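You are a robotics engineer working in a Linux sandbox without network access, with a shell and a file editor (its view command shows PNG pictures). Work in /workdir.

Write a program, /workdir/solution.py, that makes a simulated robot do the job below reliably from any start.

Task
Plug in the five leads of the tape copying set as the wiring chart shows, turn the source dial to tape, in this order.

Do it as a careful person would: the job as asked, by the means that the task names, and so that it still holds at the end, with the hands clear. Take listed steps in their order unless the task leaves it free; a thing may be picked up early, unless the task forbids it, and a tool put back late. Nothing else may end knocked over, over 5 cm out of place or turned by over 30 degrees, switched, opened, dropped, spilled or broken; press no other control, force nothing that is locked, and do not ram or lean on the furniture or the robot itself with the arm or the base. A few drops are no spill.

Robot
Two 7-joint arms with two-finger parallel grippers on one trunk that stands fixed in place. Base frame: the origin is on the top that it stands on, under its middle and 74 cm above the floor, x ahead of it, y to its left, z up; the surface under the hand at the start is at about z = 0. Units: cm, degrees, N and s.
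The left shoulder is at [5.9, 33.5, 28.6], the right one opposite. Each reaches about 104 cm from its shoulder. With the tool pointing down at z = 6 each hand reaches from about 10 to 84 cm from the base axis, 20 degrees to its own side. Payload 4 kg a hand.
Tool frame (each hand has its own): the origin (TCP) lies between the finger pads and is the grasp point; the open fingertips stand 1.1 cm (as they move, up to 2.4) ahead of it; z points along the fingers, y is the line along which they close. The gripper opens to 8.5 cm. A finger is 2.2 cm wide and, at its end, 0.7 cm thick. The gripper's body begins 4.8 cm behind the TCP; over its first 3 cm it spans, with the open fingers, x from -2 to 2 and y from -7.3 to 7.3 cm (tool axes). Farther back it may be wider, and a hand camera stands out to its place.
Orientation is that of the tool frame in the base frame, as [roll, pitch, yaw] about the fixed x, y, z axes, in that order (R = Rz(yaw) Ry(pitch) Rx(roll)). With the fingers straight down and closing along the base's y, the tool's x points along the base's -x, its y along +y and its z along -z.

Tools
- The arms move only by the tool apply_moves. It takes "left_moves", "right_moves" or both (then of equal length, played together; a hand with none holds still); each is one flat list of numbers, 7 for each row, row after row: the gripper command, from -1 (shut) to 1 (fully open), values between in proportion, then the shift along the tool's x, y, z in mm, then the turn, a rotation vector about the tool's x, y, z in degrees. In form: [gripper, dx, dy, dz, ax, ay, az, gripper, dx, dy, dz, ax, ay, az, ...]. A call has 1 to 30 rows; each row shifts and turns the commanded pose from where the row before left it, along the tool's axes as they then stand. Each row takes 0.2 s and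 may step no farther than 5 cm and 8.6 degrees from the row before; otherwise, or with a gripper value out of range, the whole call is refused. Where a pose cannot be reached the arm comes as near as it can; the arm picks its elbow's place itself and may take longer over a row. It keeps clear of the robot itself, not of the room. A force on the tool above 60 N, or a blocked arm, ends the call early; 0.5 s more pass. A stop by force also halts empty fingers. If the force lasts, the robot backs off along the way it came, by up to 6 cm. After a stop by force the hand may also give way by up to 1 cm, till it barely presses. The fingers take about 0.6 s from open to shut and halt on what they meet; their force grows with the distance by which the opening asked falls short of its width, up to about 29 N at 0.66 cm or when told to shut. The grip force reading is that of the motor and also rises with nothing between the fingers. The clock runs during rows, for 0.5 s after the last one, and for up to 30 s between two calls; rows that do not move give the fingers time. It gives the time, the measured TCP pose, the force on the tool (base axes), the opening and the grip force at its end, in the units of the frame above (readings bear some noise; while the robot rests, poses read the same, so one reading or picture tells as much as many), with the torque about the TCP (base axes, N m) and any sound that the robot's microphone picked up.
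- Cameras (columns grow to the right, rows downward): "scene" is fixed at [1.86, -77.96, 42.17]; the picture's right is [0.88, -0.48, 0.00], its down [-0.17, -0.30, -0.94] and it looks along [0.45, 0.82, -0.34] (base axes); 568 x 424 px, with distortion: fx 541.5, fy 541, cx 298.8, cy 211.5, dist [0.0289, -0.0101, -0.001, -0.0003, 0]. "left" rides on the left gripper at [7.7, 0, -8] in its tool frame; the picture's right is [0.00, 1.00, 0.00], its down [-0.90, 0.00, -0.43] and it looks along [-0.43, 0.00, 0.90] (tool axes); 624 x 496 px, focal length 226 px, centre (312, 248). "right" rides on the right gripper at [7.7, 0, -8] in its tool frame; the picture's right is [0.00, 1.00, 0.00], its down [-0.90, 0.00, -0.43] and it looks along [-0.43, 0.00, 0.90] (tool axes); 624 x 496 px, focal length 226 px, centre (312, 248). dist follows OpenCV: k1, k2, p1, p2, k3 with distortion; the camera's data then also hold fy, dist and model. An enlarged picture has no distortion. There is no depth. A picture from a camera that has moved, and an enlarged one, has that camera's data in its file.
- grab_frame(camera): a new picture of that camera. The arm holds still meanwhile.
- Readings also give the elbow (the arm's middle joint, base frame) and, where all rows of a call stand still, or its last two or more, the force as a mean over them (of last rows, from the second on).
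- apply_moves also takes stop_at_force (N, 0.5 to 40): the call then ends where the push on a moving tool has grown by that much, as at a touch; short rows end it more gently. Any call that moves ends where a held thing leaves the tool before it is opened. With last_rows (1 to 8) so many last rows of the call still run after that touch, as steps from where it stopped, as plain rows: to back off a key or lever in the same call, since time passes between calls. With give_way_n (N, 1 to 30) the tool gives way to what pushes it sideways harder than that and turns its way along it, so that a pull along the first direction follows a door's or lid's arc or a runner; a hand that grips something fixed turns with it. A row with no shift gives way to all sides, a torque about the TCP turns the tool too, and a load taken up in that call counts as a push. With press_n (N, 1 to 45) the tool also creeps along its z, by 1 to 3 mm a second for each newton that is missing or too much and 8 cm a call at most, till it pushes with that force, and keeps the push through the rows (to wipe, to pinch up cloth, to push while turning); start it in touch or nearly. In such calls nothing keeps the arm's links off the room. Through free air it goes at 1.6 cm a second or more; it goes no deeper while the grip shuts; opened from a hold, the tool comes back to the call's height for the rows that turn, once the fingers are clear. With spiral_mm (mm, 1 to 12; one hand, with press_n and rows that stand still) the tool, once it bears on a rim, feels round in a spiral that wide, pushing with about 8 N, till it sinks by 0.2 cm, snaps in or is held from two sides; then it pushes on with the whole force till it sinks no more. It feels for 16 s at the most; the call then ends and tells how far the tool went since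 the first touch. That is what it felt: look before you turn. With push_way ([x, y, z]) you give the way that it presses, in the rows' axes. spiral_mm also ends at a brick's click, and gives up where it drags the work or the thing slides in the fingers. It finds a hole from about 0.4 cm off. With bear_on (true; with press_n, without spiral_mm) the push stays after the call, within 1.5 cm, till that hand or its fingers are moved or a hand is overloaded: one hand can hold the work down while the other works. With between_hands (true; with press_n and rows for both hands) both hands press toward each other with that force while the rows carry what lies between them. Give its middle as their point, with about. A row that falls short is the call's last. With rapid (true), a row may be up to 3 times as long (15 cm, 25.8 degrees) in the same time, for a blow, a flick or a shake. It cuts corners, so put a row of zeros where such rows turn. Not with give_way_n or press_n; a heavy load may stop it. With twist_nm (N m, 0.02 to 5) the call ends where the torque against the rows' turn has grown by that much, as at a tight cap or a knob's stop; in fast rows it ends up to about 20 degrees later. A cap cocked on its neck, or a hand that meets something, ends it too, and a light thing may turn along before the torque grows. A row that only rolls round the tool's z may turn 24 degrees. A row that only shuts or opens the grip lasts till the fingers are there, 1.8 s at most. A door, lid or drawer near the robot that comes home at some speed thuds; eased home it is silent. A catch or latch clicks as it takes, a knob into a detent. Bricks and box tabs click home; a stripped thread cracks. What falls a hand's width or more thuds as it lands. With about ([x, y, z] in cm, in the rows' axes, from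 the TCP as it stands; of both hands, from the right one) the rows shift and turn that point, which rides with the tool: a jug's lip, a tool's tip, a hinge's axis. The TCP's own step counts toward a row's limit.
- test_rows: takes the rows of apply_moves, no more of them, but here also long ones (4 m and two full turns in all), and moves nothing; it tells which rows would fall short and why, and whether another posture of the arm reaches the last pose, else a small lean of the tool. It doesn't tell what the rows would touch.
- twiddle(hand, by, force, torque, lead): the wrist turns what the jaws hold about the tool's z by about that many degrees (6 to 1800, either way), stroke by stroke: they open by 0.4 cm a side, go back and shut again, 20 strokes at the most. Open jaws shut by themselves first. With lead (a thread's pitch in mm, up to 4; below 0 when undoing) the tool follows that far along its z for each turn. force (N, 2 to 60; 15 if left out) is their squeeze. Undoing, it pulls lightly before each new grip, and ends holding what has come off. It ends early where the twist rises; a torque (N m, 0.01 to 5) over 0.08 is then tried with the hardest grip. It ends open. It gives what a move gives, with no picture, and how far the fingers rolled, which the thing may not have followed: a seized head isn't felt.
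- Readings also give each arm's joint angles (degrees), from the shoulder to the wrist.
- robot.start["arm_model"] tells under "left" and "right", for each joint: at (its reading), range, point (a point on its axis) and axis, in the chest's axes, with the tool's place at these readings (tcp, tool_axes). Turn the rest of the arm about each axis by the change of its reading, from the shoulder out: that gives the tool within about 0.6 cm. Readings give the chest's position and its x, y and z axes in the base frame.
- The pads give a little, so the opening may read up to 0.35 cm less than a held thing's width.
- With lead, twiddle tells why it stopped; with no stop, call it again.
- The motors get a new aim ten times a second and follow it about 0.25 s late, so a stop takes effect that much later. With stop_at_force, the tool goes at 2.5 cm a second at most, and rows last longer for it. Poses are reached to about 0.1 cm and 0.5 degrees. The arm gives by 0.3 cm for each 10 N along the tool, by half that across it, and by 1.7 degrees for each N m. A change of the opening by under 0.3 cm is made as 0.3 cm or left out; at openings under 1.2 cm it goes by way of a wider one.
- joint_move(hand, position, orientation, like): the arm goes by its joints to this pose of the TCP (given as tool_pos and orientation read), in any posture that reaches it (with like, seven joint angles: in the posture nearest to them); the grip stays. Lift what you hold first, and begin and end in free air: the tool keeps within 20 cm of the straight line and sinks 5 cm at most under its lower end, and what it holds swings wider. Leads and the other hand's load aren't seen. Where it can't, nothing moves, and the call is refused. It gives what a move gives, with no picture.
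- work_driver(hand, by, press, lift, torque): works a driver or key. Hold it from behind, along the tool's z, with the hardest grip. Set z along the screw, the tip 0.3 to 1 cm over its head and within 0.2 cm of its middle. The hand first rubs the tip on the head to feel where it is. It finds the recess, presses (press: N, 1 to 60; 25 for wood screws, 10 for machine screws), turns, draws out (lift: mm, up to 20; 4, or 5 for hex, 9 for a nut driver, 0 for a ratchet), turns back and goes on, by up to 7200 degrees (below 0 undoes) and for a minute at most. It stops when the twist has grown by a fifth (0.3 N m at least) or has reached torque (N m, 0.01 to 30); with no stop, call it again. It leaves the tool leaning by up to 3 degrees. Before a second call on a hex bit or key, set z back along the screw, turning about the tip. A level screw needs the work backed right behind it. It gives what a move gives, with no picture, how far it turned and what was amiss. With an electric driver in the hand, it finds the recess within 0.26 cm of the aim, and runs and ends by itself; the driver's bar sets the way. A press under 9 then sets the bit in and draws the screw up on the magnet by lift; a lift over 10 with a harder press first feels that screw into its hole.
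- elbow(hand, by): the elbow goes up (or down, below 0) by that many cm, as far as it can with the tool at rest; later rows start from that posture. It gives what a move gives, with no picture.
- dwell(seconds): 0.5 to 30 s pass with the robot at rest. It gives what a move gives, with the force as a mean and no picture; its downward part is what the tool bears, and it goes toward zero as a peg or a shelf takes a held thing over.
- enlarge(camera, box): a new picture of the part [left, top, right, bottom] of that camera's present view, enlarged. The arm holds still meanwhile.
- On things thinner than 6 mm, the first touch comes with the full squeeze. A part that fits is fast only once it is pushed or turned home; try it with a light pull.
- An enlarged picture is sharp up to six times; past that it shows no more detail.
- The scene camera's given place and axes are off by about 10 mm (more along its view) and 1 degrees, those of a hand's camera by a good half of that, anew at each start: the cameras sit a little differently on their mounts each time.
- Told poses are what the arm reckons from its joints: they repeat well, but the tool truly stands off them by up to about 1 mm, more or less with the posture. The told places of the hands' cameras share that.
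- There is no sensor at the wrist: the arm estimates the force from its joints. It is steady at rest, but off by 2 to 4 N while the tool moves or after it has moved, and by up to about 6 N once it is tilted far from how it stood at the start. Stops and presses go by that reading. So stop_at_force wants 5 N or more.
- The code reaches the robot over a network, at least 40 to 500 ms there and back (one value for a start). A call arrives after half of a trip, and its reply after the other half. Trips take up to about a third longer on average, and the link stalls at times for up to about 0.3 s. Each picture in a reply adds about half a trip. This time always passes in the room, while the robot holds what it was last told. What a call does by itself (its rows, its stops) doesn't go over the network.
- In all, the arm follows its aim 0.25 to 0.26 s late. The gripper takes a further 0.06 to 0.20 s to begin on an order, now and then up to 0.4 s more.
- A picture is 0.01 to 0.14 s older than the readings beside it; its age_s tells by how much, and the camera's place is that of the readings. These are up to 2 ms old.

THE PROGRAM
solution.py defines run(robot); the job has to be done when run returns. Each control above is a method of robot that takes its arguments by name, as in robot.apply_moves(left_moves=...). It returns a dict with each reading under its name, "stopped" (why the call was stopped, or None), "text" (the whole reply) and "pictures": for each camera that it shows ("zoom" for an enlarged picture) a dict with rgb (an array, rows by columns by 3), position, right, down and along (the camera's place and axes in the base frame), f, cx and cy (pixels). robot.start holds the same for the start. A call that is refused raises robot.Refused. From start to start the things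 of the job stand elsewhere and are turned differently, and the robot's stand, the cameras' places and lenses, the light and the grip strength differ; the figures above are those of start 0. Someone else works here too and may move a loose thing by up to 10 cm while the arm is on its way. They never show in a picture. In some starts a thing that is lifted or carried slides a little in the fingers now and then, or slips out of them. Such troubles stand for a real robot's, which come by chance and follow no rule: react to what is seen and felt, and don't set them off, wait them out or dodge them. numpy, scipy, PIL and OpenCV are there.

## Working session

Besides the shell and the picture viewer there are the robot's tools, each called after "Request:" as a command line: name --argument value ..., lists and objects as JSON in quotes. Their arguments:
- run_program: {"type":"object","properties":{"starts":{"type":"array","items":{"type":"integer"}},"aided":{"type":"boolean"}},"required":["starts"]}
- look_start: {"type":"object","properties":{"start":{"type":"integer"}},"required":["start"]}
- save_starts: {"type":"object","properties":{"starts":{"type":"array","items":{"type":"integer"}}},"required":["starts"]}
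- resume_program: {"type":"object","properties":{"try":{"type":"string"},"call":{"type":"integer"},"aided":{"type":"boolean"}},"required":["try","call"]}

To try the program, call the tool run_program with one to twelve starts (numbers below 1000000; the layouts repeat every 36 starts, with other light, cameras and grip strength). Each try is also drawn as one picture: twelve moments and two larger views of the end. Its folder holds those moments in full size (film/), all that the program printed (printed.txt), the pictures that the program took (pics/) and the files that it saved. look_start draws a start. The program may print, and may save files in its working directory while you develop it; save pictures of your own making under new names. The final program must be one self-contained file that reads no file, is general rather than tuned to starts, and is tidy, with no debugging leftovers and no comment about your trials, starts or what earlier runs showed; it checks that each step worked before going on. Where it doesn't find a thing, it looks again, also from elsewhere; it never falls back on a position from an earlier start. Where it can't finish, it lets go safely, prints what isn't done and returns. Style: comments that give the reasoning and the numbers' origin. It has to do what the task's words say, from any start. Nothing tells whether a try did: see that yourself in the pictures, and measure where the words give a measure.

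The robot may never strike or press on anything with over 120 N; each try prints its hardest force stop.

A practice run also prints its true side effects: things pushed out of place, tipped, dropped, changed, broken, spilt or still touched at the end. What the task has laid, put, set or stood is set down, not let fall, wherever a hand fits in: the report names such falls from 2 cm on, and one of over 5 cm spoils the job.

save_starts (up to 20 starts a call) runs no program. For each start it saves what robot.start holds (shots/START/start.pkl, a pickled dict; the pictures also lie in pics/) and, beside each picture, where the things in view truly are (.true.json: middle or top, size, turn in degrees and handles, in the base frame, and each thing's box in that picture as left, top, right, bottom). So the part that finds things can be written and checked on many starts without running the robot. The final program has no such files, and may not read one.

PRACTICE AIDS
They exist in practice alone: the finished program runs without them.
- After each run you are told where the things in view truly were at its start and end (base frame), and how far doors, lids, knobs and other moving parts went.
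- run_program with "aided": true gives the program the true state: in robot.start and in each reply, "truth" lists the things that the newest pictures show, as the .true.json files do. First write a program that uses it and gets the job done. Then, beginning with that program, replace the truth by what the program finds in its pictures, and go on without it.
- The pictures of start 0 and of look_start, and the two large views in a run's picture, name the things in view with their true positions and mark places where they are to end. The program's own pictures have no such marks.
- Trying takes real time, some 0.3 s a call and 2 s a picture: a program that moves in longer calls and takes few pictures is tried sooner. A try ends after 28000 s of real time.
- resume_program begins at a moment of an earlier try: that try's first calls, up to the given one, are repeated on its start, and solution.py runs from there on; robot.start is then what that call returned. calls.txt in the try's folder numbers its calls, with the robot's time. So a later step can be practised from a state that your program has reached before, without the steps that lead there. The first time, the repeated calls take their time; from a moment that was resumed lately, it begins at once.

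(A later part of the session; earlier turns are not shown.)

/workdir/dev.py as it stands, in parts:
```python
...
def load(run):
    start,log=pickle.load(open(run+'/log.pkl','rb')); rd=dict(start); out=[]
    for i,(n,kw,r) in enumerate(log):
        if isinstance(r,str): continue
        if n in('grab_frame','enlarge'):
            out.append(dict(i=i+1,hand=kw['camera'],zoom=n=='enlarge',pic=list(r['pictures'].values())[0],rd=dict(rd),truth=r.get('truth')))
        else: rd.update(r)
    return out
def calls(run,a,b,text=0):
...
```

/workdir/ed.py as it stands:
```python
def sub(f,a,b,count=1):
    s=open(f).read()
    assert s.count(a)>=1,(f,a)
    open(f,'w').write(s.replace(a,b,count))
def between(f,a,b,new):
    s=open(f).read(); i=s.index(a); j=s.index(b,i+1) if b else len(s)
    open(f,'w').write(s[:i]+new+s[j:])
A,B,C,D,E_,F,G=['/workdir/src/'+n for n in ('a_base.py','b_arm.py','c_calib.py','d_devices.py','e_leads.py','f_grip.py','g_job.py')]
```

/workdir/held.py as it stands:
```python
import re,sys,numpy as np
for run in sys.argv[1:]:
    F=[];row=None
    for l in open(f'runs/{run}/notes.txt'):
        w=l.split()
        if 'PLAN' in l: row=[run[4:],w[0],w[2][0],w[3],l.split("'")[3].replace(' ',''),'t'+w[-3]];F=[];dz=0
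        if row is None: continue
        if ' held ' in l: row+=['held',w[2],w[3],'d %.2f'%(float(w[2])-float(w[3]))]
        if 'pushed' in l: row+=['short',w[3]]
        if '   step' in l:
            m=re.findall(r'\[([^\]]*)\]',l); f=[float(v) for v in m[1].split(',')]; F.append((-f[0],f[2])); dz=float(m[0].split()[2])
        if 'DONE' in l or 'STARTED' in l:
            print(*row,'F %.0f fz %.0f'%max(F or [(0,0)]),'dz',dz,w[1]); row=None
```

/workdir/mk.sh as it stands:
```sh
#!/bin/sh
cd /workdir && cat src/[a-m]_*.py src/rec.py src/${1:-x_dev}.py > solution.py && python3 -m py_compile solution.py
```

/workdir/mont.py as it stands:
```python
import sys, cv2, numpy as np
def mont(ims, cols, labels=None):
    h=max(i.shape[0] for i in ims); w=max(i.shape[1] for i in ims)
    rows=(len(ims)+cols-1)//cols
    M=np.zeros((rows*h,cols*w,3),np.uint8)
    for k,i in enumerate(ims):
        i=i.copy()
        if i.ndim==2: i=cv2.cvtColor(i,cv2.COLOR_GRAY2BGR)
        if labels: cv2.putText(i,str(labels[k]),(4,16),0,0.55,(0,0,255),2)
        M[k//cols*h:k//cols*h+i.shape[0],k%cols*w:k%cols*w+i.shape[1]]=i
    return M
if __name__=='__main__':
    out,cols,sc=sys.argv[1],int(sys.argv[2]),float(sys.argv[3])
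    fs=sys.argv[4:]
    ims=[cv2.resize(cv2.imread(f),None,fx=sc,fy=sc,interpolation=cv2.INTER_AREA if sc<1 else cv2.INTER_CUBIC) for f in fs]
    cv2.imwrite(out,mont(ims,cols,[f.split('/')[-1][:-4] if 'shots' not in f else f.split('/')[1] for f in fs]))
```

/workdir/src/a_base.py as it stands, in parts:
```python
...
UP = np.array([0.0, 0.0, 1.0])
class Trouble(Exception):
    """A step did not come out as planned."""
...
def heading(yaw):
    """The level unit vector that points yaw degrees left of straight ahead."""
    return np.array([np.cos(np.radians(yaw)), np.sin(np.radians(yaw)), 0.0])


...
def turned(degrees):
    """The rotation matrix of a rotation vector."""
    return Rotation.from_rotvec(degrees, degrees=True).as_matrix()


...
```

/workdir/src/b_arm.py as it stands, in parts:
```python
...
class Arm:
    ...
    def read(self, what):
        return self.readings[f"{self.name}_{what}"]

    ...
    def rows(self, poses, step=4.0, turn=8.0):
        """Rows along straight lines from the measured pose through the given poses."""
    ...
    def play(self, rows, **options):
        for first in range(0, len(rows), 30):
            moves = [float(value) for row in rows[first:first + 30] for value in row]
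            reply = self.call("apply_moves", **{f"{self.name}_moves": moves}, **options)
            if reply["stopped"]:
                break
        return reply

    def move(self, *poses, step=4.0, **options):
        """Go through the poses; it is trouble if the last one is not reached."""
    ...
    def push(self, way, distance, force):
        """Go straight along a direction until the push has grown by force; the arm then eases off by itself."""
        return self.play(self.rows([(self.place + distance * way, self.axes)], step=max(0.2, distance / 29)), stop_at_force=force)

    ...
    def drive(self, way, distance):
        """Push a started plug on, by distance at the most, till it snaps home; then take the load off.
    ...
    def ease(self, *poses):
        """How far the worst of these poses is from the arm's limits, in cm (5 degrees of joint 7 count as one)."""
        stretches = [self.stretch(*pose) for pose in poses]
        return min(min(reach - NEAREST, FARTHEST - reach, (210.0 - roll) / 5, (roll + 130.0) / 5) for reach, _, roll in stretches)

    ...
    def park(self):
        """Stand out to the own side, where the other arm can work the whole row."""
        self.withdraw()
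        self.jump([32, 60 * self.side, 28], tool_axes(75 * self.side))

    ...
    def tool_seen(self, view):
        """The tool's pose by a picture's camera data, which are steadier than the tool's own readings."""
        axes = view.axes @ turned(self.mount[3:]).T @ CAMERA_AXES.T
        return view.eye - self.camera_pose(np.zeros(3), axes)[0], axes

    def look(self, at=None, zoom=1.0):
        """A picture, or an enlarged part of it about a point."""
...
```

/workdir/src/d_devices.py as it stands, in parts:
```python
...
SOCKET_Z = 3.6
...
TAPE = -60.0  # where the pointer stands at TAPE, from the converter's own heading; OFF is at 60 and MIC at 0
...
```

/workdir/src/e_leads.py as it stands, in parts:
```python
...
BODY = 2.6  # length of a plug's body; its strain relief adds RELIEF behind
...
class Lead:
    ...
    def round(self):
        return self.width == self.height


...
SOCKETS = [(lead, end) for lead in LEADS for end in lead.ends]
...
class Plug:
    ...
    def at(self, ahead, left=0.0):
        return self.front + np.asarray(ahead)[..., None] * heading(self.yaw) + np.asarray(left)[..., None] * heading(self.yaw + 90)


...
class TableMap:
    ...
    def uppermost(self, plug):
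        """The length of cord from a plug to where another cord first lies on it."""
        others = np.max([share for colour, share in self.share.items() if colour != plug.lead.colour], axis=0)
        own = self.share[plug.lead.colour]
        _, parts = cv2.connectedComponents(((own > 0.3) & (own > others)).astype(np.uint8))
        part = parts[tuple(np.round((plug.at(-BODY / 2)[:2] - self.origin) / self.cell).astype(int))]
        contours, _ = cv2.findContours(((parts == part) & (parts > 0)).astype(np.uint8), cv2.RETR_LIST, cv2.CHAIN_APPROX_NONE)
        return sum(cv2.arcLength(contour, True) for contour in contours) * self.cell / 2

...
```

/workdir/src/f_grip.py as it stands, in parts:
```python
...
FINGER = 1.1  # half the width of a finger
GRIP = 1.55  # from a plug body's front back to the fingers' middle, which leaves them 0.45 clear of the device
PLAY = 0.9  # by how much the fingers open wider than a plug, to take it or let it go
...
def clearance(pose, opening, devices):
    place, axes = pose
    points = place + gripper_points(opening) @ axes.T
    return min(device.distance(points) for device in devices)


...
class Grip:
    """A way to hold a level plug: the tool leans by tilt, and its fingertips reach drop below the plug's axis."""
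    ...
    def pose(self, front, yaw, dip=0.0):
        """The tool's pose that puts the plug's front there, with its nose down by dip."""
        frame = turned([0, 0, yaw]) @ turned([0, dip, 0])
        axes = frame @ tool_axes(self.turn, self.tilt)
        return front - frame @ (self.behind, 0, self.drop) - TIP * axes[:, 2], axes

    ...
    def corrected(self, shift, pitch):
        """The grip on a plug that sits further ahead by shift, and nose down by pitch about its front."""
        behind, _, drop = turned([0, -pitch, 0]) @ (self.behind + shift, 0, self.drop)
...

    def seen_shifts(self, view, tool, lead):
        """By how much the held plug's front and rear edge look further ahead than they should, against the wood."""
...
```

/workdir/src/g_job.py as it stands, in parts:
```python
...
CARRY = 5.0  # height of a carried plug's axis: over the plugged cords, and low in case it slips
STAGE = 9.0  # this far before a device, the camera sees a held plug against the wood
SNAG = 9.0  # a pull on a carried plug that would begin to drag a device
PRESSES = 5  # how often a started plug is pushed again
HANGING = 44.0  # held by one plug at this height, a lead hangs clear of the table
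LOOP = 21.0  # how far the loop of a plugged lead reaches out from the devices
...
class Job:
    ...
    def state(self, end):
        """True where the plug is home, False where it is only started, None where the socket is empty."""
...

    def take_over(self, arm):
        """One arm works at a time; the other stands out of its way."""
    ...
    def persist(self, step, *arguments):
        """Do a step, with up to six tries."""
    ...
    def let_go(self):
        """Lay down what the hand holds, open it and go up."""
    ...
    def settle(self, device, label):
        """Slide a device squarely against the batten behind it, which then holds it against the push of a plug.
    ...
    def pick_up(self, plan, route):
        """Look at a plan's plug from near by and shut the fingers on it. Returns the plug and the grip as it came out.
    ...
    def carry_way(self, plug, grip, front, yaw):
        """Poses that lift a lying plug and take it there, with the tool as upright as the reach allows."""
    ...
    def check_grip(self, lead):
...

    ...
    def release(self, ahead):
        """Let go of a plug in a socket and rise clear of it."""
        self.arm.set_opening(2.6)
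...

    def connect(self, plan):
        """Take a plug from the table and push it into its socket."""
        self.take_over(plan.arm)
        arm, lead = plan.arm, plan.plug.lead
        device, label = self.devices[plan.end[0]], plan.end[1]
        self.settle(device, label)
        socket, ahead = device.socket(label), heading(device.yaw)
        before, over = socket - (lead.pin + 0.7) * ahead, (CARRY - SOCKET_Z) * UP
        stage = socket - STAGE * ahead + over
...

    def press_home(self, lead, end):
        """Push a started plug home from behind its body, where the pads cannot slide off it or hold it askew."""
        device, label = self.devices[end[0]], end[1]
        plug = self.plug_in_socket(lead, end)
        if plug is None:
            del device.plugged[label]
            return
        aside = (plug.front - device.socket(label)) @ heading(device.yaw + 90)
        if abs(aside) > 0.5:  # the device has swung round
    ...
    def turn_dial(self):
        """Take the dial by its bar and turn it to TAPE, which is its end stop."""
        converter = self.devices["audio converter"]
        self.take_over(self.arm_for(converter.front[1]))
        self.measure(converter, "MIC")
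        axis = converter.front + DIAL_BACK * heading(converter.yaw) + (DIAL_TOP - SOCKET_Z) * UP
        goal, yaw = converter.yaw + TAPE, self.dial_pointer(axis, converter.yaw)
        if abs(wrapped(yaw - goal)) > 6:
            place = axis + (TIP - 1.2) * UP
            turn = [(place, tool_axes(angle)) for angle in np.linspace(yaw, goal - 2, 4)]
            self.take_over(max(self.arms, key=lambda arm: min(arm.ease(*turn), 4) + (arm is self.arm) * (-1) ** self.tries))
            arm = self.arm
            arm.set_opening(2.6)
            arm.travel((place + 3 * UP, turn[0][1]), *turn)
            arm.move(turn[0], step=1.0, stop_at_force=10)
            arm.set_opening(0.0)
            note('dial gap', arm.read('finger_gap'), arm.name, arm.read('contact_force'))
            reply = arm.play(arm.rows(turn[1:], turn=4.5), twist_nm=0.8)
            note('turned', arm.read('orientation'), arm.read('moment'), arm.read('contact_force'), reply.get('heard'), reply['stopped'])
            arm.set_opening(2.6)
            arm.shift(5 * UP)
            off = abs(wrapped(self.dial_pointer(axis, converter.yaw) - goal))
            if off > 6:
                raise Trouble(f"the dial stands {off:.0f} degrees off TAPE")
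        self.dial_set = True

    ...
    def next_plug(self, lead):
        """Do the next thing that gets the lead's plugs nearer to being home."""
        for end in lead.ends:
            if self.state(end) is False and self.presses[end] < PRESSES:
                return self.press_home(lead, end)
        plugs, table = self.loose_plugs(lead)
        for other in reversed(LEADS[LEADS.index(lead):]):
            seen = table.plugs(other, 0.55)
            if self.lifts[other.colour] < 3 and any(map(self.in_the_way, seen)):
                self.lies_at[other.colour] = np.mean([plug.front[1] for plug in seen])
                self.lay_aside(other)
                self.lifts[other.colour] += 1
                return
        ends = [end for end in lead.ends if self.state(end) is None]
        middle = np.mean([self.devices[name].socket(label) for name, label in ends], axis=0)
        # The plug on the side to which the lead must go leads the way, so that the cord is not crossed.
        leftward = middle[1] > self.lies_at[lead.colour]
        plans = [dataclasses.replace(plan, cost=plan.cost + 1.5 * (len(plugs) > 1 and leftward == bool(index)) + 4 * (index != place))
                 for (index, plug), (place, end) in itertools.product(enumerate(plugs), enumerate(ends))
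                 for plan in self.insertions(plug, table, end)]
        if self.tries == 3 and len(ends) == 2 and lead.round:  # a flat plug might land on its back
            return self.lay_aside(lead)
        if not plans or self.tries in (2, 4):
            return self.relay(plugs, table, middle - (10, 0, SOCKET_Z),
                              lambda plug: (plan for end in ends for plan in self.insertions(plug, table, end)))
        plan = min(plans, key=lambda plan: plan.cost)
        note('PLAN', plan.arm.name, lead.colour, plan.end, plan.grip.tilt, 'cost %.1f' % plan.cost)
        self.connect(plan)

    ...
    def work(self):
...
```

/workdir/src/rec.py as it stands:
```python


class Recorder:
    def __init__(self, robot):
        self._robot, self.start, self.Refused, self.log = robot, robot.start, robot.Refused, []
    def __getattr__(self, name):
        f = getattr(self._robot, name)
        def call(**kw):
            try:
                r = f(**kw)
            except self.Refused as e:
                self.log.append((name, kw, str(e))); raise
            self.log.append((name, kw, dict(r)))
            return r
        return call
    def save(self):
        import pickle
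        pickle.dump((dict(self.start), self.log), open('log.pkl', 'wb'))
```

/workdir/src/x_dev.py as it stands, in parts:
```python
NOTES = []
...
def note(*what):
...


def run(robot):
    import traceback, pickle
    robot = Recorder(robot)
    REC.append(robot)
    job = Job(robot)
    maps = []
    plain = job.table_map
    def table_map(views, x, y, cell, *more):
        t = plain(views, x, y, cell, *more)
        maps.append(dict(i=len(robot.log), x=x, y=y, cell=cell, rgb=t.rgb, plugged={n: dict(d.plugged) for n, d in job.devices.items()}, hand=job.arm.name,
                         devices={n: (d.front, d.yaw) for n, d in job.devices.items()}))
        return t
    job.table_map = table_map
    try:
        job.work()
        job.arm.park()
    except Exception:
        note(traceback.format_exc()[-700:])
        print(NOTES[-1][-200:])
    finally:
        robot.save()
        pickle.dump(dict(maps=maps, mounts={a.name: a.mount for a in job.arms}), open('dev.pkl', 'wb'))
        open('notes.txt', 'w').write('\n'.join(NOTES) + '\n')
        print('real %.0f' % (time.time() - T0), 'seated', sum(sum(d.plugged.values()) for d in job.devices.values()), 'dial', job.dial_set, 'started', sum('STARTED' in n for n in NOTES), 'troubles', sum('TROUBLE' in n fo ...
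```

View /workdir/v/a.png

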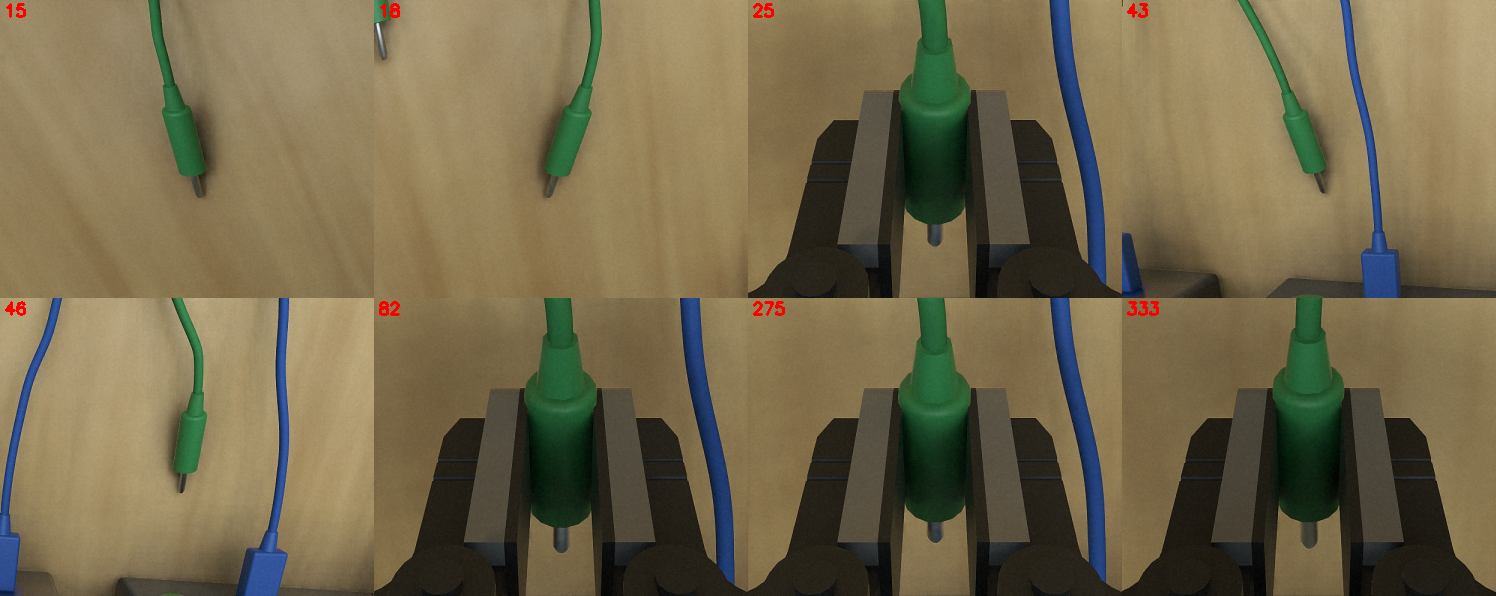

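```bash
cd /workdir && diff <(sed -n '/def connect/,/def press_home/p' runs/024_start8/solution.py) <(sed -n '/def connect/,/def press_home/p' src/g_job.py); python3 held.py 023_start22 023_start15 023_start8 024_start8; python3 -c "
from dev import *
calls('runs/024_start8',80,86)
calls('runs/024_start8',138,144)
calls('runs/024_start8',197,203)
calls('runs/024_start8',273,279)
calls('runs/024_start8',331,337)
"
```

```text
start22 279 l white PLAYL t9 held 0.09 0.05 d 0.04 short -0.09 F 0 fz 0 dz 0 DONE
start22 307 r white INL t9 held 0.06 -0.00 d 0.06 short 0.41 F 19 fz 2 dz 0.04 DONE
start22 347 l red INR t3 held 0.04 0.02 d 0.02 short -0.04 F 0 fz 0 dz 0 DONE
start22 375 r red PLAYR t12 held -0.24 -0.21 d -0.03 short 0.48 F 14 fz 2 dz 0.01 DONE
start22 414 l yellow 9VIN t9 held -0.18 0.05 d -0.23 short -0.11 F 0 fz 0 dz 0 DONE
start22 443 l yellow 9VOUT t9 held -0.19 -0.20 d 0.01 short -0.12 F 0 fz 0 dz 0 DONE
start22 488 l blue DATA t9 held -0.06 -0.05 d -0.01 short 0.10 F 0 fz 0 dz 0 DONE
start22 522 l blue DATA t9 held -0.16 -0.13 d -0.03 short 0.04 F 0 fz 0 dz 0 DONE
start22 556 l green SPKR t18 held -0.27 -0.25 d -0.02 short -0.12 F 0 fz 0 dz 0 DONE
start22 591 l green IN t15 held -0.17 0.01 d -0.18 short 0.49 F 17 fz 1 dz 0.03 DONE
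start15 236 l white PLAYL t9 held -0.19 -0.23 d 0.04 short 0.44 F 15 fz 2 dz 0.01 DONE
start15 275 r white INL t9 held -0.09 -0.12 d 0.03 short 0.39 F 19 fz 2 dz 0.05 DONE
start15 311 r red INR t9 held -0.22 -0.25 d 0.03 short 0.41 F 18 fz 2 dz 0.02 DONE
start15 350 r red PLAYR t9 held -0.11 -0.12 d 0.01 short 0.62 F 20 fz 3 dz 0.04 DONE
start15 390 l yellow 9VIN t3 held -0.19 -0.07 d -0.12 short 0.47 F 16 fz 2 dz 0.01 DONE
start15 426 l yellow 9VOUT t3 held -0.25 -0.29 d 0.04 short 0.42 F 15 fz 3 dz -0.01 DONE
start15 461 l blue DATA t9 held -0.16 -0.14 d -0.02 short 0.47 F 14 fz 1 dz 0.02 DONE
start15 500 l blue DATA t9 held -0.09 -0.06 d -0.03 short -0.03 F 0 fz 0 dz 0 DONE
start15 668 r green IN t6 held -0.05 -0.07 d 0.02 short 0.52 F 23 fz 1 dz 0.03 DONE
start15 704 r green SPKR t3 held -0.09 -0.11 d 0.02 short 0.44 F 20 fz 4 dz 0.04 DONE
start8 227 l white INL t9 held -0.30 -0.28 d -0.02 short 0.04 F 0 fz 0 dz 0 DONE
start8 255 r white PLAYL t9 held -0.20 -0.19 d -0.01 short -0.03 F 0 fz 0 dz 0 DONE
start8 289 r red INR t9 held -0.16 -0.17 d 0.01 short 0.40 F 22 fz 4 dz 0.09 DONE
start8 329 r red PLAYR t9 held -0.17 -0.16 d -0.01 short 0.48 F 21 fz 2 dz 0.04 DONE
start8 436 l yellow 9VOUT t3 held -0.23 -0.24 d 0.01 short -0.08 F 0 fz 0 dz 0 DONE
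start8 464 r yellow 9VIN t9 held -0.22 -0.04 d -0.18 short 0.63 F 20 fz 2 dz 0.05 DONE
start8 502 l blue DATA t9 held 0.10 -0.10 d 0.20 short 0.38 F 33 fz 3 dz -0.04 STARTED
start8 575 r blue DATA t6 held -0.32 -0.27 d -0.05 short 0.59 F 16 fz 1 dz 0.01 DONE
start8 778 r green IN t6 held -0.33 -0.27 d -0.06 short 0.74 F 18 fz 4 dz 0.04 DONE
start8 1365 l green SPKR t9 held -0.17 0.18 d -0.35 short 0.69 F 30 fz 1 dz -0.03 DONE
start8 253 r green SPKR t9 held -0.36 -0.25 d -0.11 short 0.70 F 28 fz 3 dz 0.05 DONE
start8 312 r green IN t6 held -0.37 -0.27 d -0.10 short 0.68 F 18 fz 4 dz 0.06 DONE
80 1423.7 r 2 sum [0. 0. 0.]  [40.28, -49.45, 2.85] [180.0, -8.5, 156.7] F [-0.1, 1.0, 0.9] gap 1.16 29.9  
81 1440.0 r 23 sum [115. 329. -37.] {'stop_at_force': 9.0} [36.44, -14.7, 6.94] [-179.7, -0.2, -179.8] F [-0.4, -0.6, 0.9] gap 1.16 29.5  
83 1444.2 r 10 sum [-71.  -0.  18.] {'stop_at_force': 9.0} [43.75, -14.66, 5.49] [179.7, 6.1, -179.6] F [-1.6, -0.2, 0.4] gap 1.16 29.3  
84 1445.0 r 1 sum [-2. -0.  0.]  [43.9, -14.66, 5.47] [-179.8, 6.2, -179.6] F [-0.2, 0.8, 0.0] gap 1.16 30.0  
85 1447.0 r 17 sum [-34.  -0.   4.] {'stop_at_force': 15} [44.33, -14.62, 5.5] [-179.9, 5.7, -179.7] F [-0.6, -0.1, 0.3] gap 1.16 29.8  stopped in row 7 (right hand): the force
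86 1452.6 r 25 sum [50.  0. -5.] {'stop_at_force': 6} [39.32, -14.71, 5.45] [-179.9, 5.7, -179.7] F [-0.8, 0.4, 0.4] gap 1.16 29.9  
138 1566.0 r 2 sum [0. 0. 0.]  [40.47, -49.59, 2.8] [-180.0, -11.5, 155.6] F [-0.3, 1.3, 0.8] gap 1.16 29.8  
139 1582.5 r 23 sum [124. 328. -35.] {'stop_at_force': 9.0} [36.69, -14.64, 6.98] [-179.8, -0.1, 179.9] F [-1.8, -0.5, 0.6] gap 1.16 29.4  
141 1586.6 r 10 sum [-71.  -0.  17.] {'stop_at_force': 9.0} [43.78, -14.61, 5.53] [179.6, 2.9, 180.0] F [-1.5, 0.8, 1.3] gap 1.16 30.0  
142 1587.4 r 1 sum [-3. -1.  1.]  [44.16, -14.69, 5.42] [-179.9, 3.1, -180.0] F [-2.1, 0.6, -0.5] gap 1.16 29.8  
143 1589.5 r 18 sum [-34.   0.   2.] {'stop_at_force': 15} [44.42, -14.66, 5.45] [180.0, 2.8, -179.6] F [-0.7, -0.1, 1.0] gap 1.16 30.2  stopped in row 7 (right hand): the force
144 1595.0 r 25 sum [50.  0. -2.] {'stop_at_force': 6} [39.46, -14.72, 5.43] [179.9, 3.2, 179.8] F [-0.8, 1.2, 0.8] gap 1.16 30.6  
197 1709.0 r 2 sum [0. 0. 0.]  [40.05, -49.38, 2.85] [-179.9, -3.0, 156.9] F [-0.8, 0.8, 0.8] gap 1.19 29.6  
198 1725.2 r 23 sum [109. 329. -42.] {'stop_at_force': 9.0} [36.7, -14.67, 7.05] [-179.8, 0.2, 179.7] F [-1.5, -0.5, 1.0] gap 1.19 29.7  
200 1729.2 r 9 sum [-65.   0.  22.] {'stop_at_force': 9.0} [43.54, -14.67, 5.46] [-180.0, 12.0, -179.7] F [-1.9, 0.2, -0.1] gap 1.19 29.2  
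201 1730.0 r 1 sum [-2. -0.  1.]  [43.81, -14.7, 5.34] [-179.9, 12.0, -179.8] F [-1.4, -0.1, 0.6] gap 1.19 29.7  
202 1732.0 r 17 sum [-33.  -0.   7.] {'stop_at_force': 15} [44.14, -14.64, 5.43] [-179.9, 11.7, -179.5] F [-0.6, -2.1, 2.0] gap 1.19 30.0  stopped in row 7 (right hand): the force
203 1737.6 r 25 sum [ 49.   0. -10.] {'stop_at_force': 6} [38.99, -14.7, 5.31] [179.9, 12.2, 180.0] F [-1.0, -0.9, 2.0] gap 1.19 29.7  
273 1842.7 r 2 sum [0. 0. 0.]  [41.05, -30.45, 2.95] [-179.7, -4.4, 173.3] F [-2.8, 0.2, 0.8] gap 1.16 30.1  
274 1851.6 r 15 sum [ 57. 154. -42.] {'stop_at_force': 9.0} [36.66, -14.71, 7.32] [179.7, -0.3, 179.9] F [0.2, 0.9, 0.5] gap 1.16 29.8  
276 1855.7 r 9 sum [-67.   0.  22.] {'stop_at_force': 9.0} [43.52, -14.62, 5.55] [-179.9, 9.0, -179.8] F [-0.7, -0.8, 0.9] gap 1.16 30.0  
277 1856.5 r 1 sum [-3. -1.  0.]  [43.73, -14.67, 5.51] [-179.9, 9.0, -179.9] F [-1.1, -0.4, 1.8] gap 1.16 30.4  
278 1859.2 r 17 sum [-34.  -0.   5.] {'stop_at_force': 15} [44.98, -14.6, 5.67] [-179.9, 8.6, -179.5] F [-1.6, 0.5, 0.8] gap 1.16 30.0  stopped in row 11 (right hand): the forc
279 1860.1 r 1 sum [-3.  0.  0.]  [44.98, -14.58, 5.67] [-179.9, 8.6, -179.9] F [-6.3, 0.8, 3.9] gap 1.16 30.2  
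331 1920.3 r 2 sum [0. 0. 0.]  [38.4, -34.93, 2.66] [-179.7, 6.2, 154.9] F [-2.0, 0.6, 0.6] gap 1.19 29.7  
332 1923.7 r 8 sum [ 14.   2. -45.] {'stop_at_force': 9.0} [36.7, -34.16, 7.18] [179.9, -0.1, 179.1] F [-0.1, -0.3, 0.7] gap 1.16 30.2  
334 1927.8 r 10 sum [-69.  -0.  19.] {'stop_at_force': 9.0} [43.69, -34.33, 5.54] [179.9, 5.9, 178.9] F [0.0, 0.7, -0.4] gap 1.16 29.8  
335 1928.5 r 1 sum [-2.  0. -1.]  [43.98, -34.26, 5.7] [179.9, 5.9, 178.9] F [-1.7, -0.4, 0.7] gap 1.16 29.8  
336 1931.5 r 17 sum [-34.   0.   3.] {'stop_at_force': 15} [45.14, -34.31, 5.69] [-179.8, 5.7, 179.2] F [-1.9, 0.8, 0.6] gap 1.16 29.8  stopped in row 12 (right hand): the forc
337 1932.2 r 1 sum [-3.  0.  0.]  [45.13, -34.3, 5.68] [-179.9, 5.8, 179.1] F [-6.2, -1.2, 2.1] gap 1.16 29.7  
```

```bash
cd /workdir && ls shots/0 shots/0/pics && python3 -c "
import json
d=json.load(open('shots/0/pics/'+[f for f in __import__('os').listdir('shots/0/pics') if 'scene' in f and 'true' in f][0]))
print(json.dumps(d)[:2500])"
```

```text
shots/0:
pics
start.pkl

shots/0/pics:
000_left.json
000_left.png
000_left.true.json
000_right.json
000_right.png
000_right.true.json
000_scene.json
000_scene.png
000_scene.true.json
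{"time_s": 0.0, "things": [{"name": "red lead", "centre": [22.2, 26.8, 0.3], "corners": [[31.2, 22.4, 0.6], [32.0, 28.8, 0.6], [15.0, 29.7, 0.2], [14.5, 25.7, 0.2]], "top_z": 0.6, "box": [159, 221, 192, 240]}, {"name": "red plug", "centre": [34.3, 28.5, 0.6], "size": [1.2, 1.2, 5.1], "yaw": -97.0, "tilt": 90, "foot_top_z": [0.0, 1.2], "box": [186, 217, 210, 224]}, {"name": "red plug", "centre": [33.6, 22.2, 0.6], "size": [1.2, 1.2, 5.1], "yaw": -97.0, "tilt": 90, "foot_top_z": [0.0, 1.2], "box": [192, 227, 217, 235]}, {"name": "yellow lead", "centre": [22.0, 9.1, 0.3], "corners": [[15.1, 5.4, 0.2], [32.1, 8.6, 0.6], [30.3, 14.8, 0.6], [14.3, 9.0, 0.2]], "top_z": 0.6, "box": [158, 246, 221, 284]}, {"name": "yellow plug", "centre": [32.3, 15.4, 0.6], "size": [1.2, 1.2, 4.6], "yaw": -74.0, "tilt": 90, "foot_top_z": [0.0, 1.2], "box": [201, 238, 221, 248]}, {"name": "yellow plug", "centre": [34.1, 9.2, 0.6], "size": [1.2, 1.2, 4.6], "yaw": -74.0, "tilt": 90, "foot_top_z": [0.0, 1.2], "box": [221, 247, 241, 258]}, {"name": "green lead", "centre": [23.7, 0.2, 0.3], "corners": [[16.1, -2.0, 0.2], [33.2, -3.1, 0.6], [33.2, 3.3, 0.6], [16.4, 2.7, 0.2]], "top_z": 0.6, "box": [155, 266, 253, 307]}, {"name": "green plug", "centre": [35.6, 3.3, 0.6], "size": [1.2, 1.2, 5.1], "yaw": -90.0, "tilt": 90, "foot_top_z": [0.0, 1.2], "box": [237, 259, 265, 268]}, {"name": "green plug", "centre": [35.6, -3.1, 0.6], "size": [1.2, 1.2, 5.1], "yaw": -90.0, "tilt": 90, "foot_top_z": [0.0, 1.2], "box": [252, 272, 281, 283]}, {"name": "white lead", "centre": [27.1, -20.0, 0.2], "corners": [[37.3, -23.8, 0.6], [35.6, -17.6, 0.6], [19.5, -17.5, 0.2], [19.6, -21.6, 0.2]], "top_z": 0.6, "box": [200, 316, 342, 369]}, {"name": "white plug", "centre": [37.9, -17.0, 0.6], "size": [1.2, 1.2, 5.1], "yaw": -75.0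, "tilt": 90, "foot_top_z": [0.0, 1.2], "box": [308, 305, 333, 319]}, {"name": "white plug", "centre": [39.5, -23.2, 0.6], "size": [1.2, 1.2, 5.1], "yaw": -75.0, "tilt": 90, "foot_top_z": [0.0, 1.2], "box": [340, 320, 365, 336]}, {"name": "blue lead", "centre": [21.0, -26.3, 0.3], "corners": [[30.2, -30.2, 0.5], [30.7, -23.8, 0.5], [14.5, -23.4, 0.2], [13.6, -28.3, 0.2]], "top_z": 0.5, "box": [170, 347, 321, 418]}, {"name": "blue plug", "centre": [32.8, -23.9, 0.5], "size": [1.7, 1.0, 4.6], "yaw": -94.0, "tilt": 90, "foot_top_z": [0.0, 1.0], "box": [299, 336, 332, 353]}, {"name": "blue plug", "centre": [32.3, -30.3, 0.5], "size": [1.7, 1.0, 4.6], "yaw": -94.0, "tilt": 90, "foot_top_z": [
```

View /workdir/runs/023_start15/film.png

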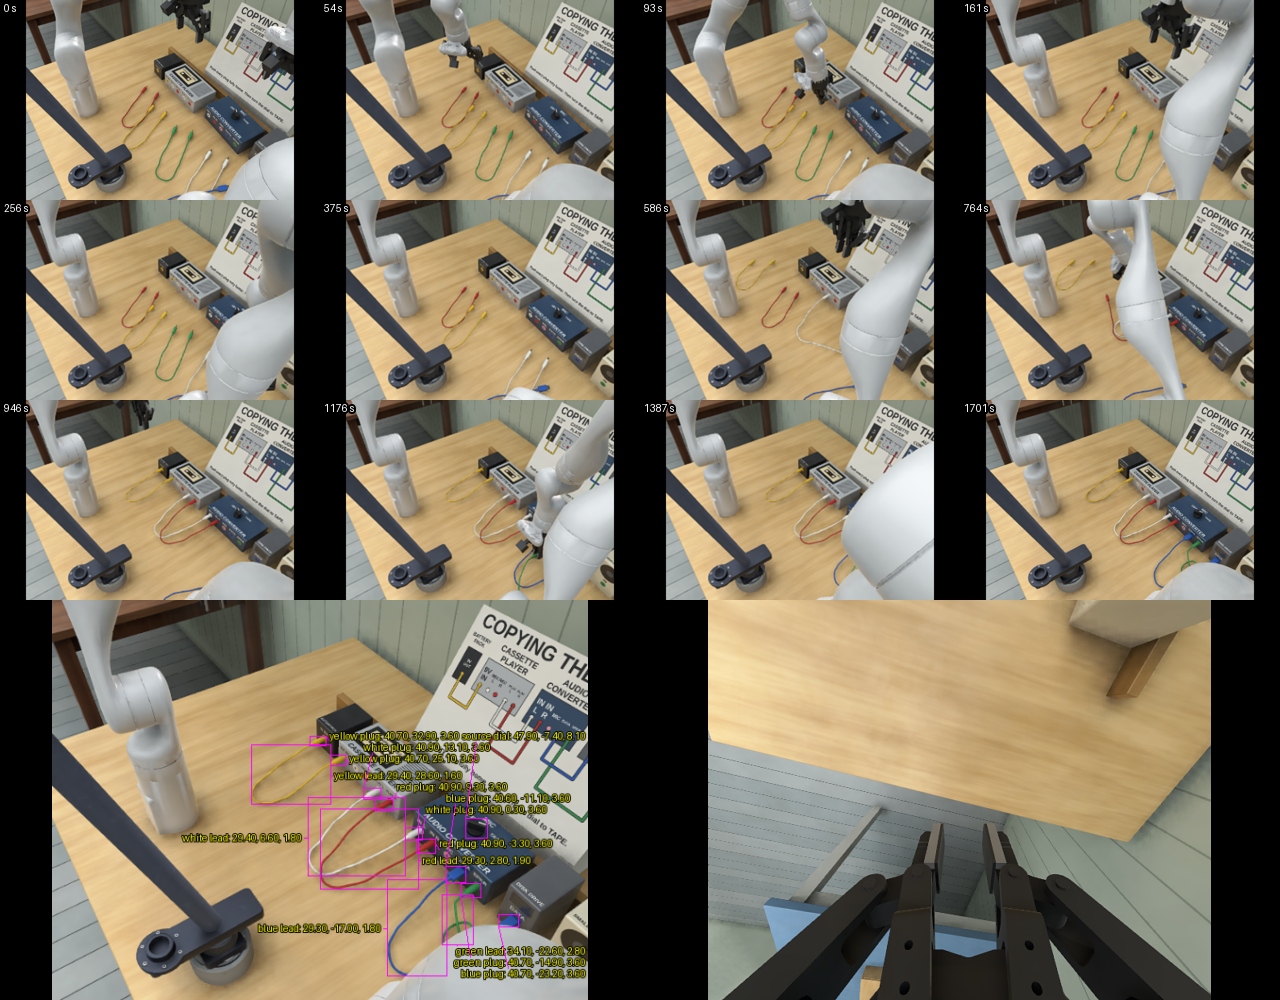

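```bash
cd /workdir && python3 -c "
import json,cv2,numpy as np
from mont import mont
ims=[]
for s in range(36):
    d=json.load(open(f'shots/{s}/pics/000_scene.true.json'))
    if s==0: print([t['name'] for t in d['things']])
    im=cv2.imread(f'shots/{s}/pics/000_scene.png')
    ims.append(im[20:260,320:568])
cv2.imwrite('v/a.png',mont(ims,8,list(range(36))))
"
```

```text
['red lead', 'red plug', 'red plug', 'yellow lead', 'yellow plug', 'yellow plug', 'green lead', 'green plug', 'green plug', 'white lead', 'white plug', 'white plug', 'blue lead', 'blue plug', 'blue plug', 'source dial']
```

View /workdir/v/a.png

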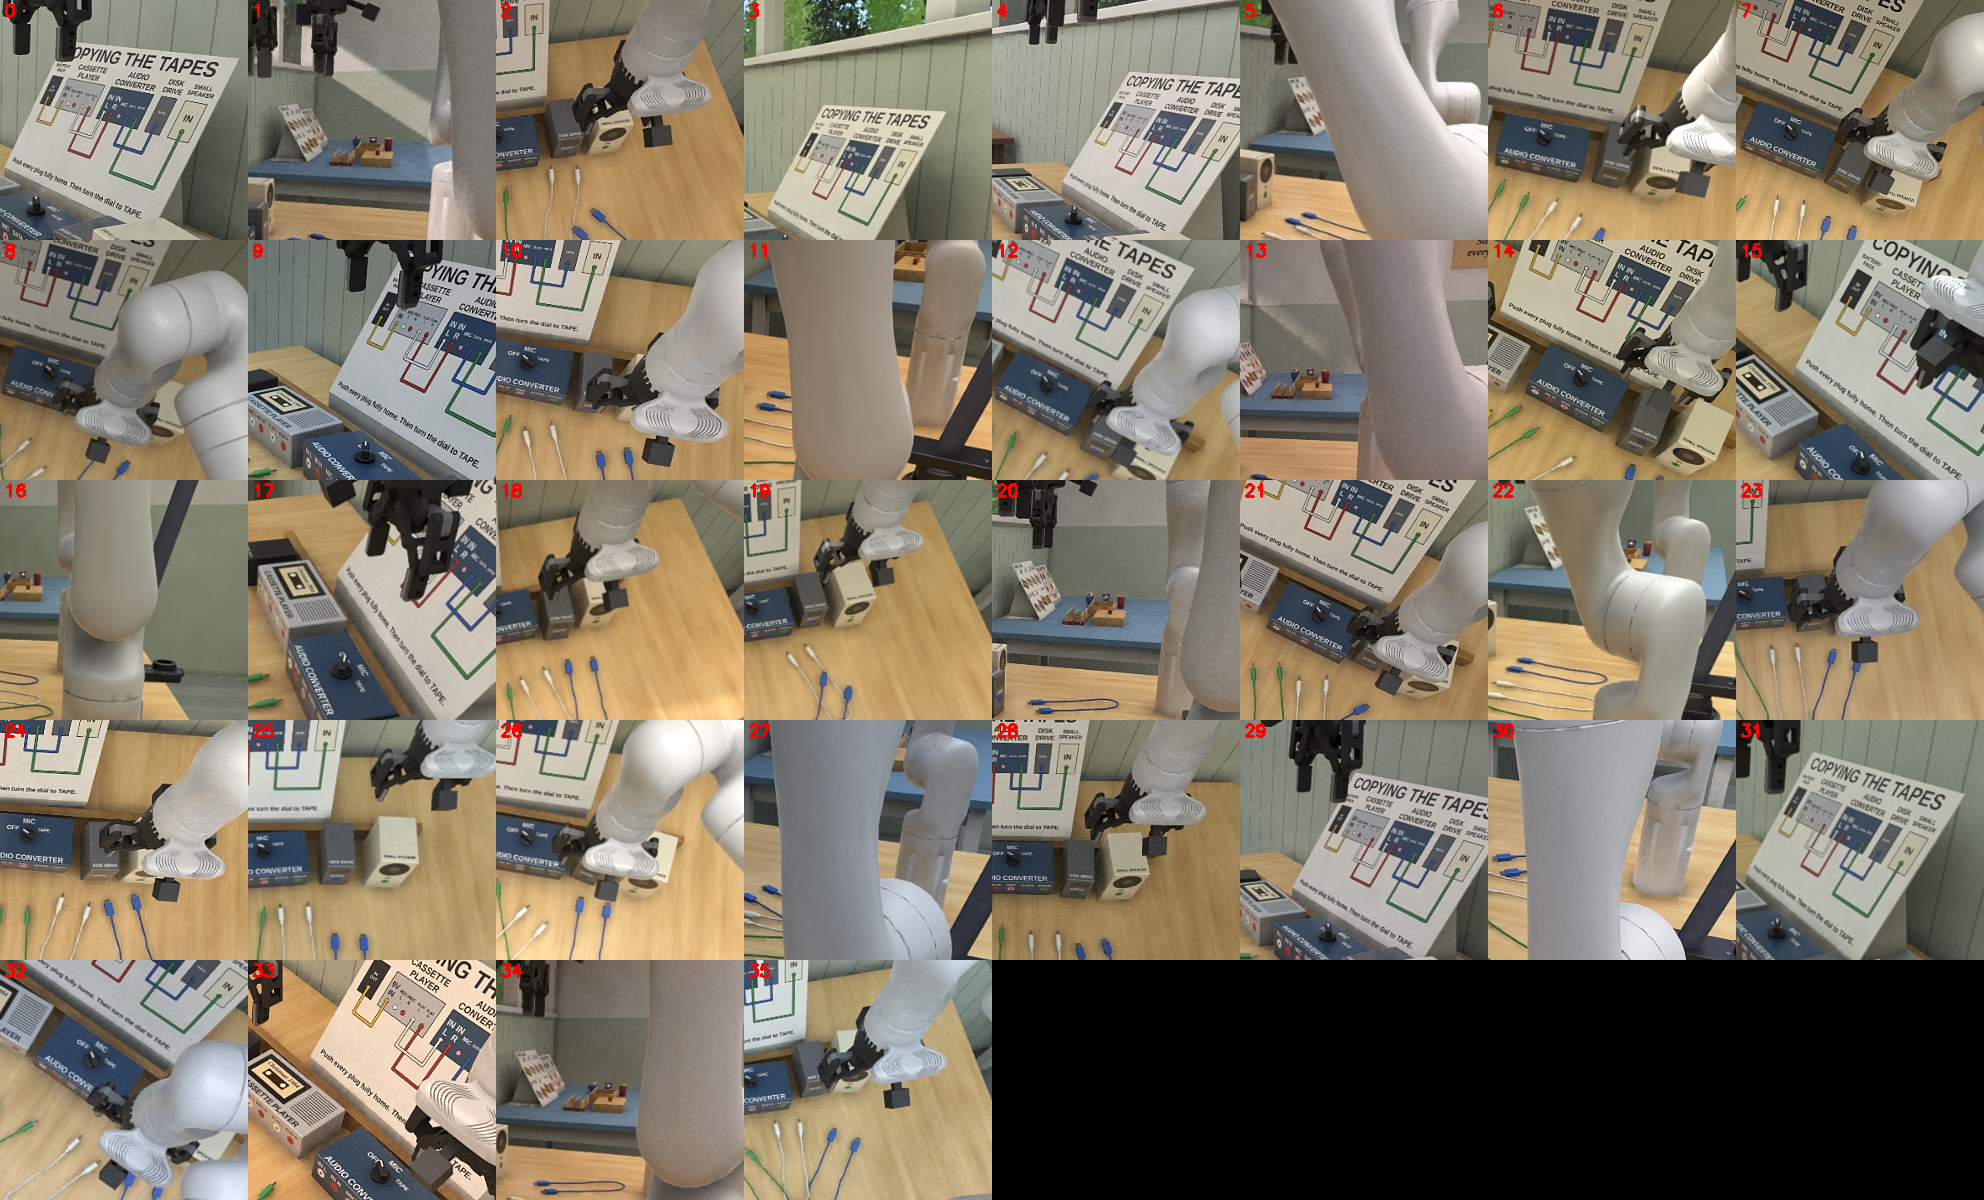

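```bash
cd /workdir && cat ed.py && cat > e1.py <<'EOF'
from ed import *
between(G, '    def connect(self, plan):', '    def press_home(self', '''    def grip_as_seen(self, lead, grip, socket, device):
        """The grip corrected by a look at the held plug. The tool leans to make it level, as far as there is room."""
        arm = self.arm
        view = arm.look(arm.place + arm.axes[:, 2] * 2, 5)
        front, rear = grip.seen_shifts(view, arm.tool_seen(view), lead)
        pitch = grip.pitch(front, rear)
        note('held %.2f %.2f gap %.2f pitch %.1f' % (front, rear, arm.read("finger_gap"), pitch))
        if abs(pitch) > 13 or abs(front + rear) > 1.2:  # beyond what the picture tells reliably
            if self.tries < 2:
                raise Trouble(f"the {lead.colour} plug sits askew in the fingers")
            return grip
        for share in (1, 0.7, 0.4, 0):
            place, axes = Grip(grip.tilt + share * pitch, grip.drop).pose(socket, device.yaw)
            if arm.ease((place - 2.5 * heading(device.yaw), axes), (place, axes)) > 0.3 \\
                    and clearance((place, axes), lead.width, [device]) > 0.15:
                break
        return grip.corrected(front - 0.5 * np.radians(pitch), share * pitch)

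    def enter(self, lead, grip, socket, yaw):
        """Feel for the socket's hole with the pin. Returns how far the plug then is short of its seat.

        The fingers centre a plug sideways, so a miss is one of height, most often that of a drooping pin."""
        arm, ahead = self.arm, heading(yaw)
        for higher in (0.0, 0.18, 0.36, -0.18, 0.54, -0.36):
            seat, axes = grip.pose(socket + higher * UP, yaw, -10 * higher)
            arm.move((seat - (lead.pin + 0.5) * ahead, axes))
            self.check_grip(lead)
            arm.snapped = False
            met = arm.push(ahead, lead.pin + 2.0, 15)["stopped"]
            short = (seat - arm.place) @ ahead
            note('pushed short %.2f higher %.2f' % (short, higher), arm.read('contact_force'), arm.snapped)
            if not (met or arm.snapped):
                break
            # A pin that stands on the device's front comes away freely; one that has entered holds on.
            if arm.snapped or short < lead.pin - 0.2 or arm.push(-ahead, 1.0, 6)["stopped"]:
                return short
        arm.push(-ahead, 5.0, 6)
        raise Trouble(f"the {lead.colour} plug missed its socket")

    def connect(self, plan):
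        """Take a plug from the table and push it into its socket."""
        self.take_over(plan.arm)
        arm, lead = plan.arm, plan.plug.lead
        device, label = self.devices[plan.end[0]], plan.end[1]
        self.settle(device, label)
        socket, ahead = device.socket(label), heading(device.yaw)
        before, over = socket - (lead.pin + 0.8) * ahead, (CARRY - SOCKET_Z) * UP
        stage = socket - STAGE * ahead + over
        plug, grip = self.pick_up(plan, lambda plug, grip: [*self.carry_way(plug, grip, stage, device.yaw), *(
            grip.pose(front, device.yaw) for front in (before, socket + 0.5 * ahead))])
        arm.move(*self.carry_way(plug, grip, stage, device.yaw), step=2.0, stop_at_force=SNAG)
        self.check_grip(lead)
        self.lifts[lead.colour] = LIFTS  # it has been carried over the other cords, so it can no longer lie under them
        grip = self.grip_as_seen(lead, grip, socket, device)
        arm.move(grip.pose(before + over, device.yaw), grip.pose(before, device.yaw), step=1.0, stop_at_force=SNAG)
        arm.drive(ahead, self.enter(lead, grip, socket, device.yaw) + 1.2)
        self.check_grip(lead)
        note('DONE' if arm.snapped else 'STARTED', plan.end, arm.read('contact_force'), (arm.place - grip.pose(socket, device.yaw)[0]) @ turned([0, 0, device.yaw]))
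        device.plugged[label] = arm.snapped
        self.failed.remove(plan)
        self.release(ahead)

''')
sub(G, "self.lifts[other.colour] < 3", "self.lifts[other.colour] < LIFTS")
sub(G, "HANGING = 44.0", "LIFTS = 3  # how often a lead is laid aside; each time its cord is bent further\nHANGING = 44.0")
sub(F, "GRIP = 1.55  # from a plug body's front back to the fingers' middle, which leaves them 0.45 clear of the device",
       "GRIP = 1.68  # from a plug body's front back to the fingers' middle, which leaves them 0.6 clear of the device")
sub(G, """            reply = arm.play(arm.rows(turn[1:], turn=4.5), twist_nm=0.8)
            note('turned', arm.read('orientation'), arm.read('moment'), arm.read('contact_force'), reply.get('heard'), reply['stopped'])
""", """            arm.play(arm.rows(turn[1:], turn=4.5), twist_nm=0.8)
            note('turned', arm.read('orientation'), arm.read('moment'), arm.read('contact_force'))
""")
sub(E_, """        part = parts[tuple(np.round((plug.at(-BODY / 2)[:2] - self.origin) / self.cell).astype(int))]
""", """        cell = np.round((plug.at(-BODY / 2)[:2] - self.origin) / self.cell).astype(int)
        part = parts[tuple(np.clip(cell, 0, np.array(parts.shape) - 1))]
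""")
open(G, 'a').write('''
    def leave(self):
        """End with the hands empty and out of the way."""
        with contextlib.suppress(Trouble):
            self.let_go()
        for arm in [self.arm] if self.arm else self.arms:
            with contextlib.suppress(Trouble):
                self.persist(arm.park)

    def left_undone(self):
        undone = [f"the {lead.colour} lead is not home in {end[1]} of the {end[0]}" for lead, end in SOCKETS if not self.state(end)]
        return undone + ["the source dial is not at TAPE"] * (not self.dial_set)


def run(robot):
    job = Job(robot)
    try:
        job.work()
    except Trouble as trouble:
        print(f"Giving up: {trouble}.")
    finally:
        job.leave()
    undone = job.left_undone()
    print(f"Not done: {'; '.join(undone)}." if undone else "All five leads are plugged in and the dial is at TAPE.")
''')
sub('src/x_dev.py', "        job.arm.park()\n    except Exception:\n        note(traceback.format_exc()[-700:])\n        print(NOTES[-1][-200:])\n    finally:\n", "    except Exception:\n        note(traceback.format_exc()[-700:])\n        print(NOTES[-1][-200:])\n    finally:\n        job.leave()\n")
EOF
python3 e1.py && ./mk.sh && sed -n '/def next_plug/,/def wanting/p' src/g_job.py | head -5; grep -n "lifts" src/g_job.py
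```

```text
def sub(f,a,b,count=1):
    s=open(f).read()
    assert s.count(a)>=1,(f,a)
    open(f,'w').write(s.replace(a,b,count))
def between(f,a,b,new):
    s=open(f).read(); i=s.index(a); j=s.index(b,i+1) if b else len(s)
    open(f,'w').write(s[:i]+new+s[j:])
A,B,C,D,E_,F,G=['/workdir/src/'+n for n in ('a_base.py','b_arm.py','c_calib.py','d_devices.py','e_leads.py','f_grip.py','g_job.py')]
    def next_plug(self, lead):
        """Do the next thing that gets the lead's plugs nearer to being home."""
        for end in lead.ends:
            if self.state(end) is False and self.presses[end] < PRESSES:
                return self.press_home(lead, end)
34:        self.lifts = collections.Counter()
511:        self.lifts[lead.colour] = LIFTS  # it has been carried over the other cords, so it can no longer lie under them
628:            if self.lifts[other.colour] < LIFTS and any(map(self.in_the_way, seen)):
631:                self.lifts[other.colour] += 1
```

```bash
cd /workdir && head -3 runs/024_start8/calls.txt | cut -c1-200; sed -n 704,709p runs/024_start8/calls.txt | cut -c1-160; cat runs/024_start8/printed.txt; ./mk.sh && sed -n '/^STATE = /,$p' runs/024_start8/solution.py >> solution.py && tail -18 solution.py | cut -c1-200
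```

```text
1 1.0 s apply_moves
2 6.9 s joint_move
3 7.8 s apply_moves
704 1259.7 s apply_moves
705 1259.8 s enlarge
706 1259.9 s enlarge
707 1260.0 s test_rows
708 1261.2 s apply_moves
709 1261.2 s enlarge
real 2519 seated 10 dial True started 0 troubles 5
        robot.save()
        pickle.dump(dict(maps=maps, mounts={a.name: a.mount for a in job.arms}), open('dev.pkl', 'wb'))
        open('notes.txt', 'w').write('\n'.join(NOTES) + '\n')
        print('real %.0f' % (time.time() - T0), 'seated', sum(sum(d.plugged.values()) for d in job.devices.values()), 'dial', job.dial_set, 'started', sum('STARTED' in n for n in NOTES), 'troubles', s
STATE = {'mounts': {'left': [0.23799734959283642, -0.12237996567192881, 0.7552399177213034, 0.1562713567616962, 0.5019142070631739, -0.2684257288031752], 'right': [0.03930907898969338, -0.126779152244


def restore(job):
    for a in job.arms:
        a.mount = np.array(STATE['mounts'][a.name]); a.opening = a.read('finger_gap')
        if a.name == STATE['hand']: job.arm = a
    for n, p in STATE['plugged'].items(): job.devices[n].plugged = p
    for n, (f, y) in STATE['devices'].items(): job.devices[n].front, job.devices[n].yaw = np.array(f), y
    job.settled = [job.devices['cassette player'], job.devices['audio converter']]
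    job.lies_at.update({'green': -50})


Job.set_up = restore
```

```bash
cd /workdir && cat runs/023_start*/printed.txt; printf 'Job.inspect = lambda *a: None\nJob.turn_dial = lambda s: None\n' >> solution.py
```

```text
seated 10 dial True started 0 troubles 4
seated 10 dial True started 0 troubles 2
seated 10 dial True started 1 troubles 20
```

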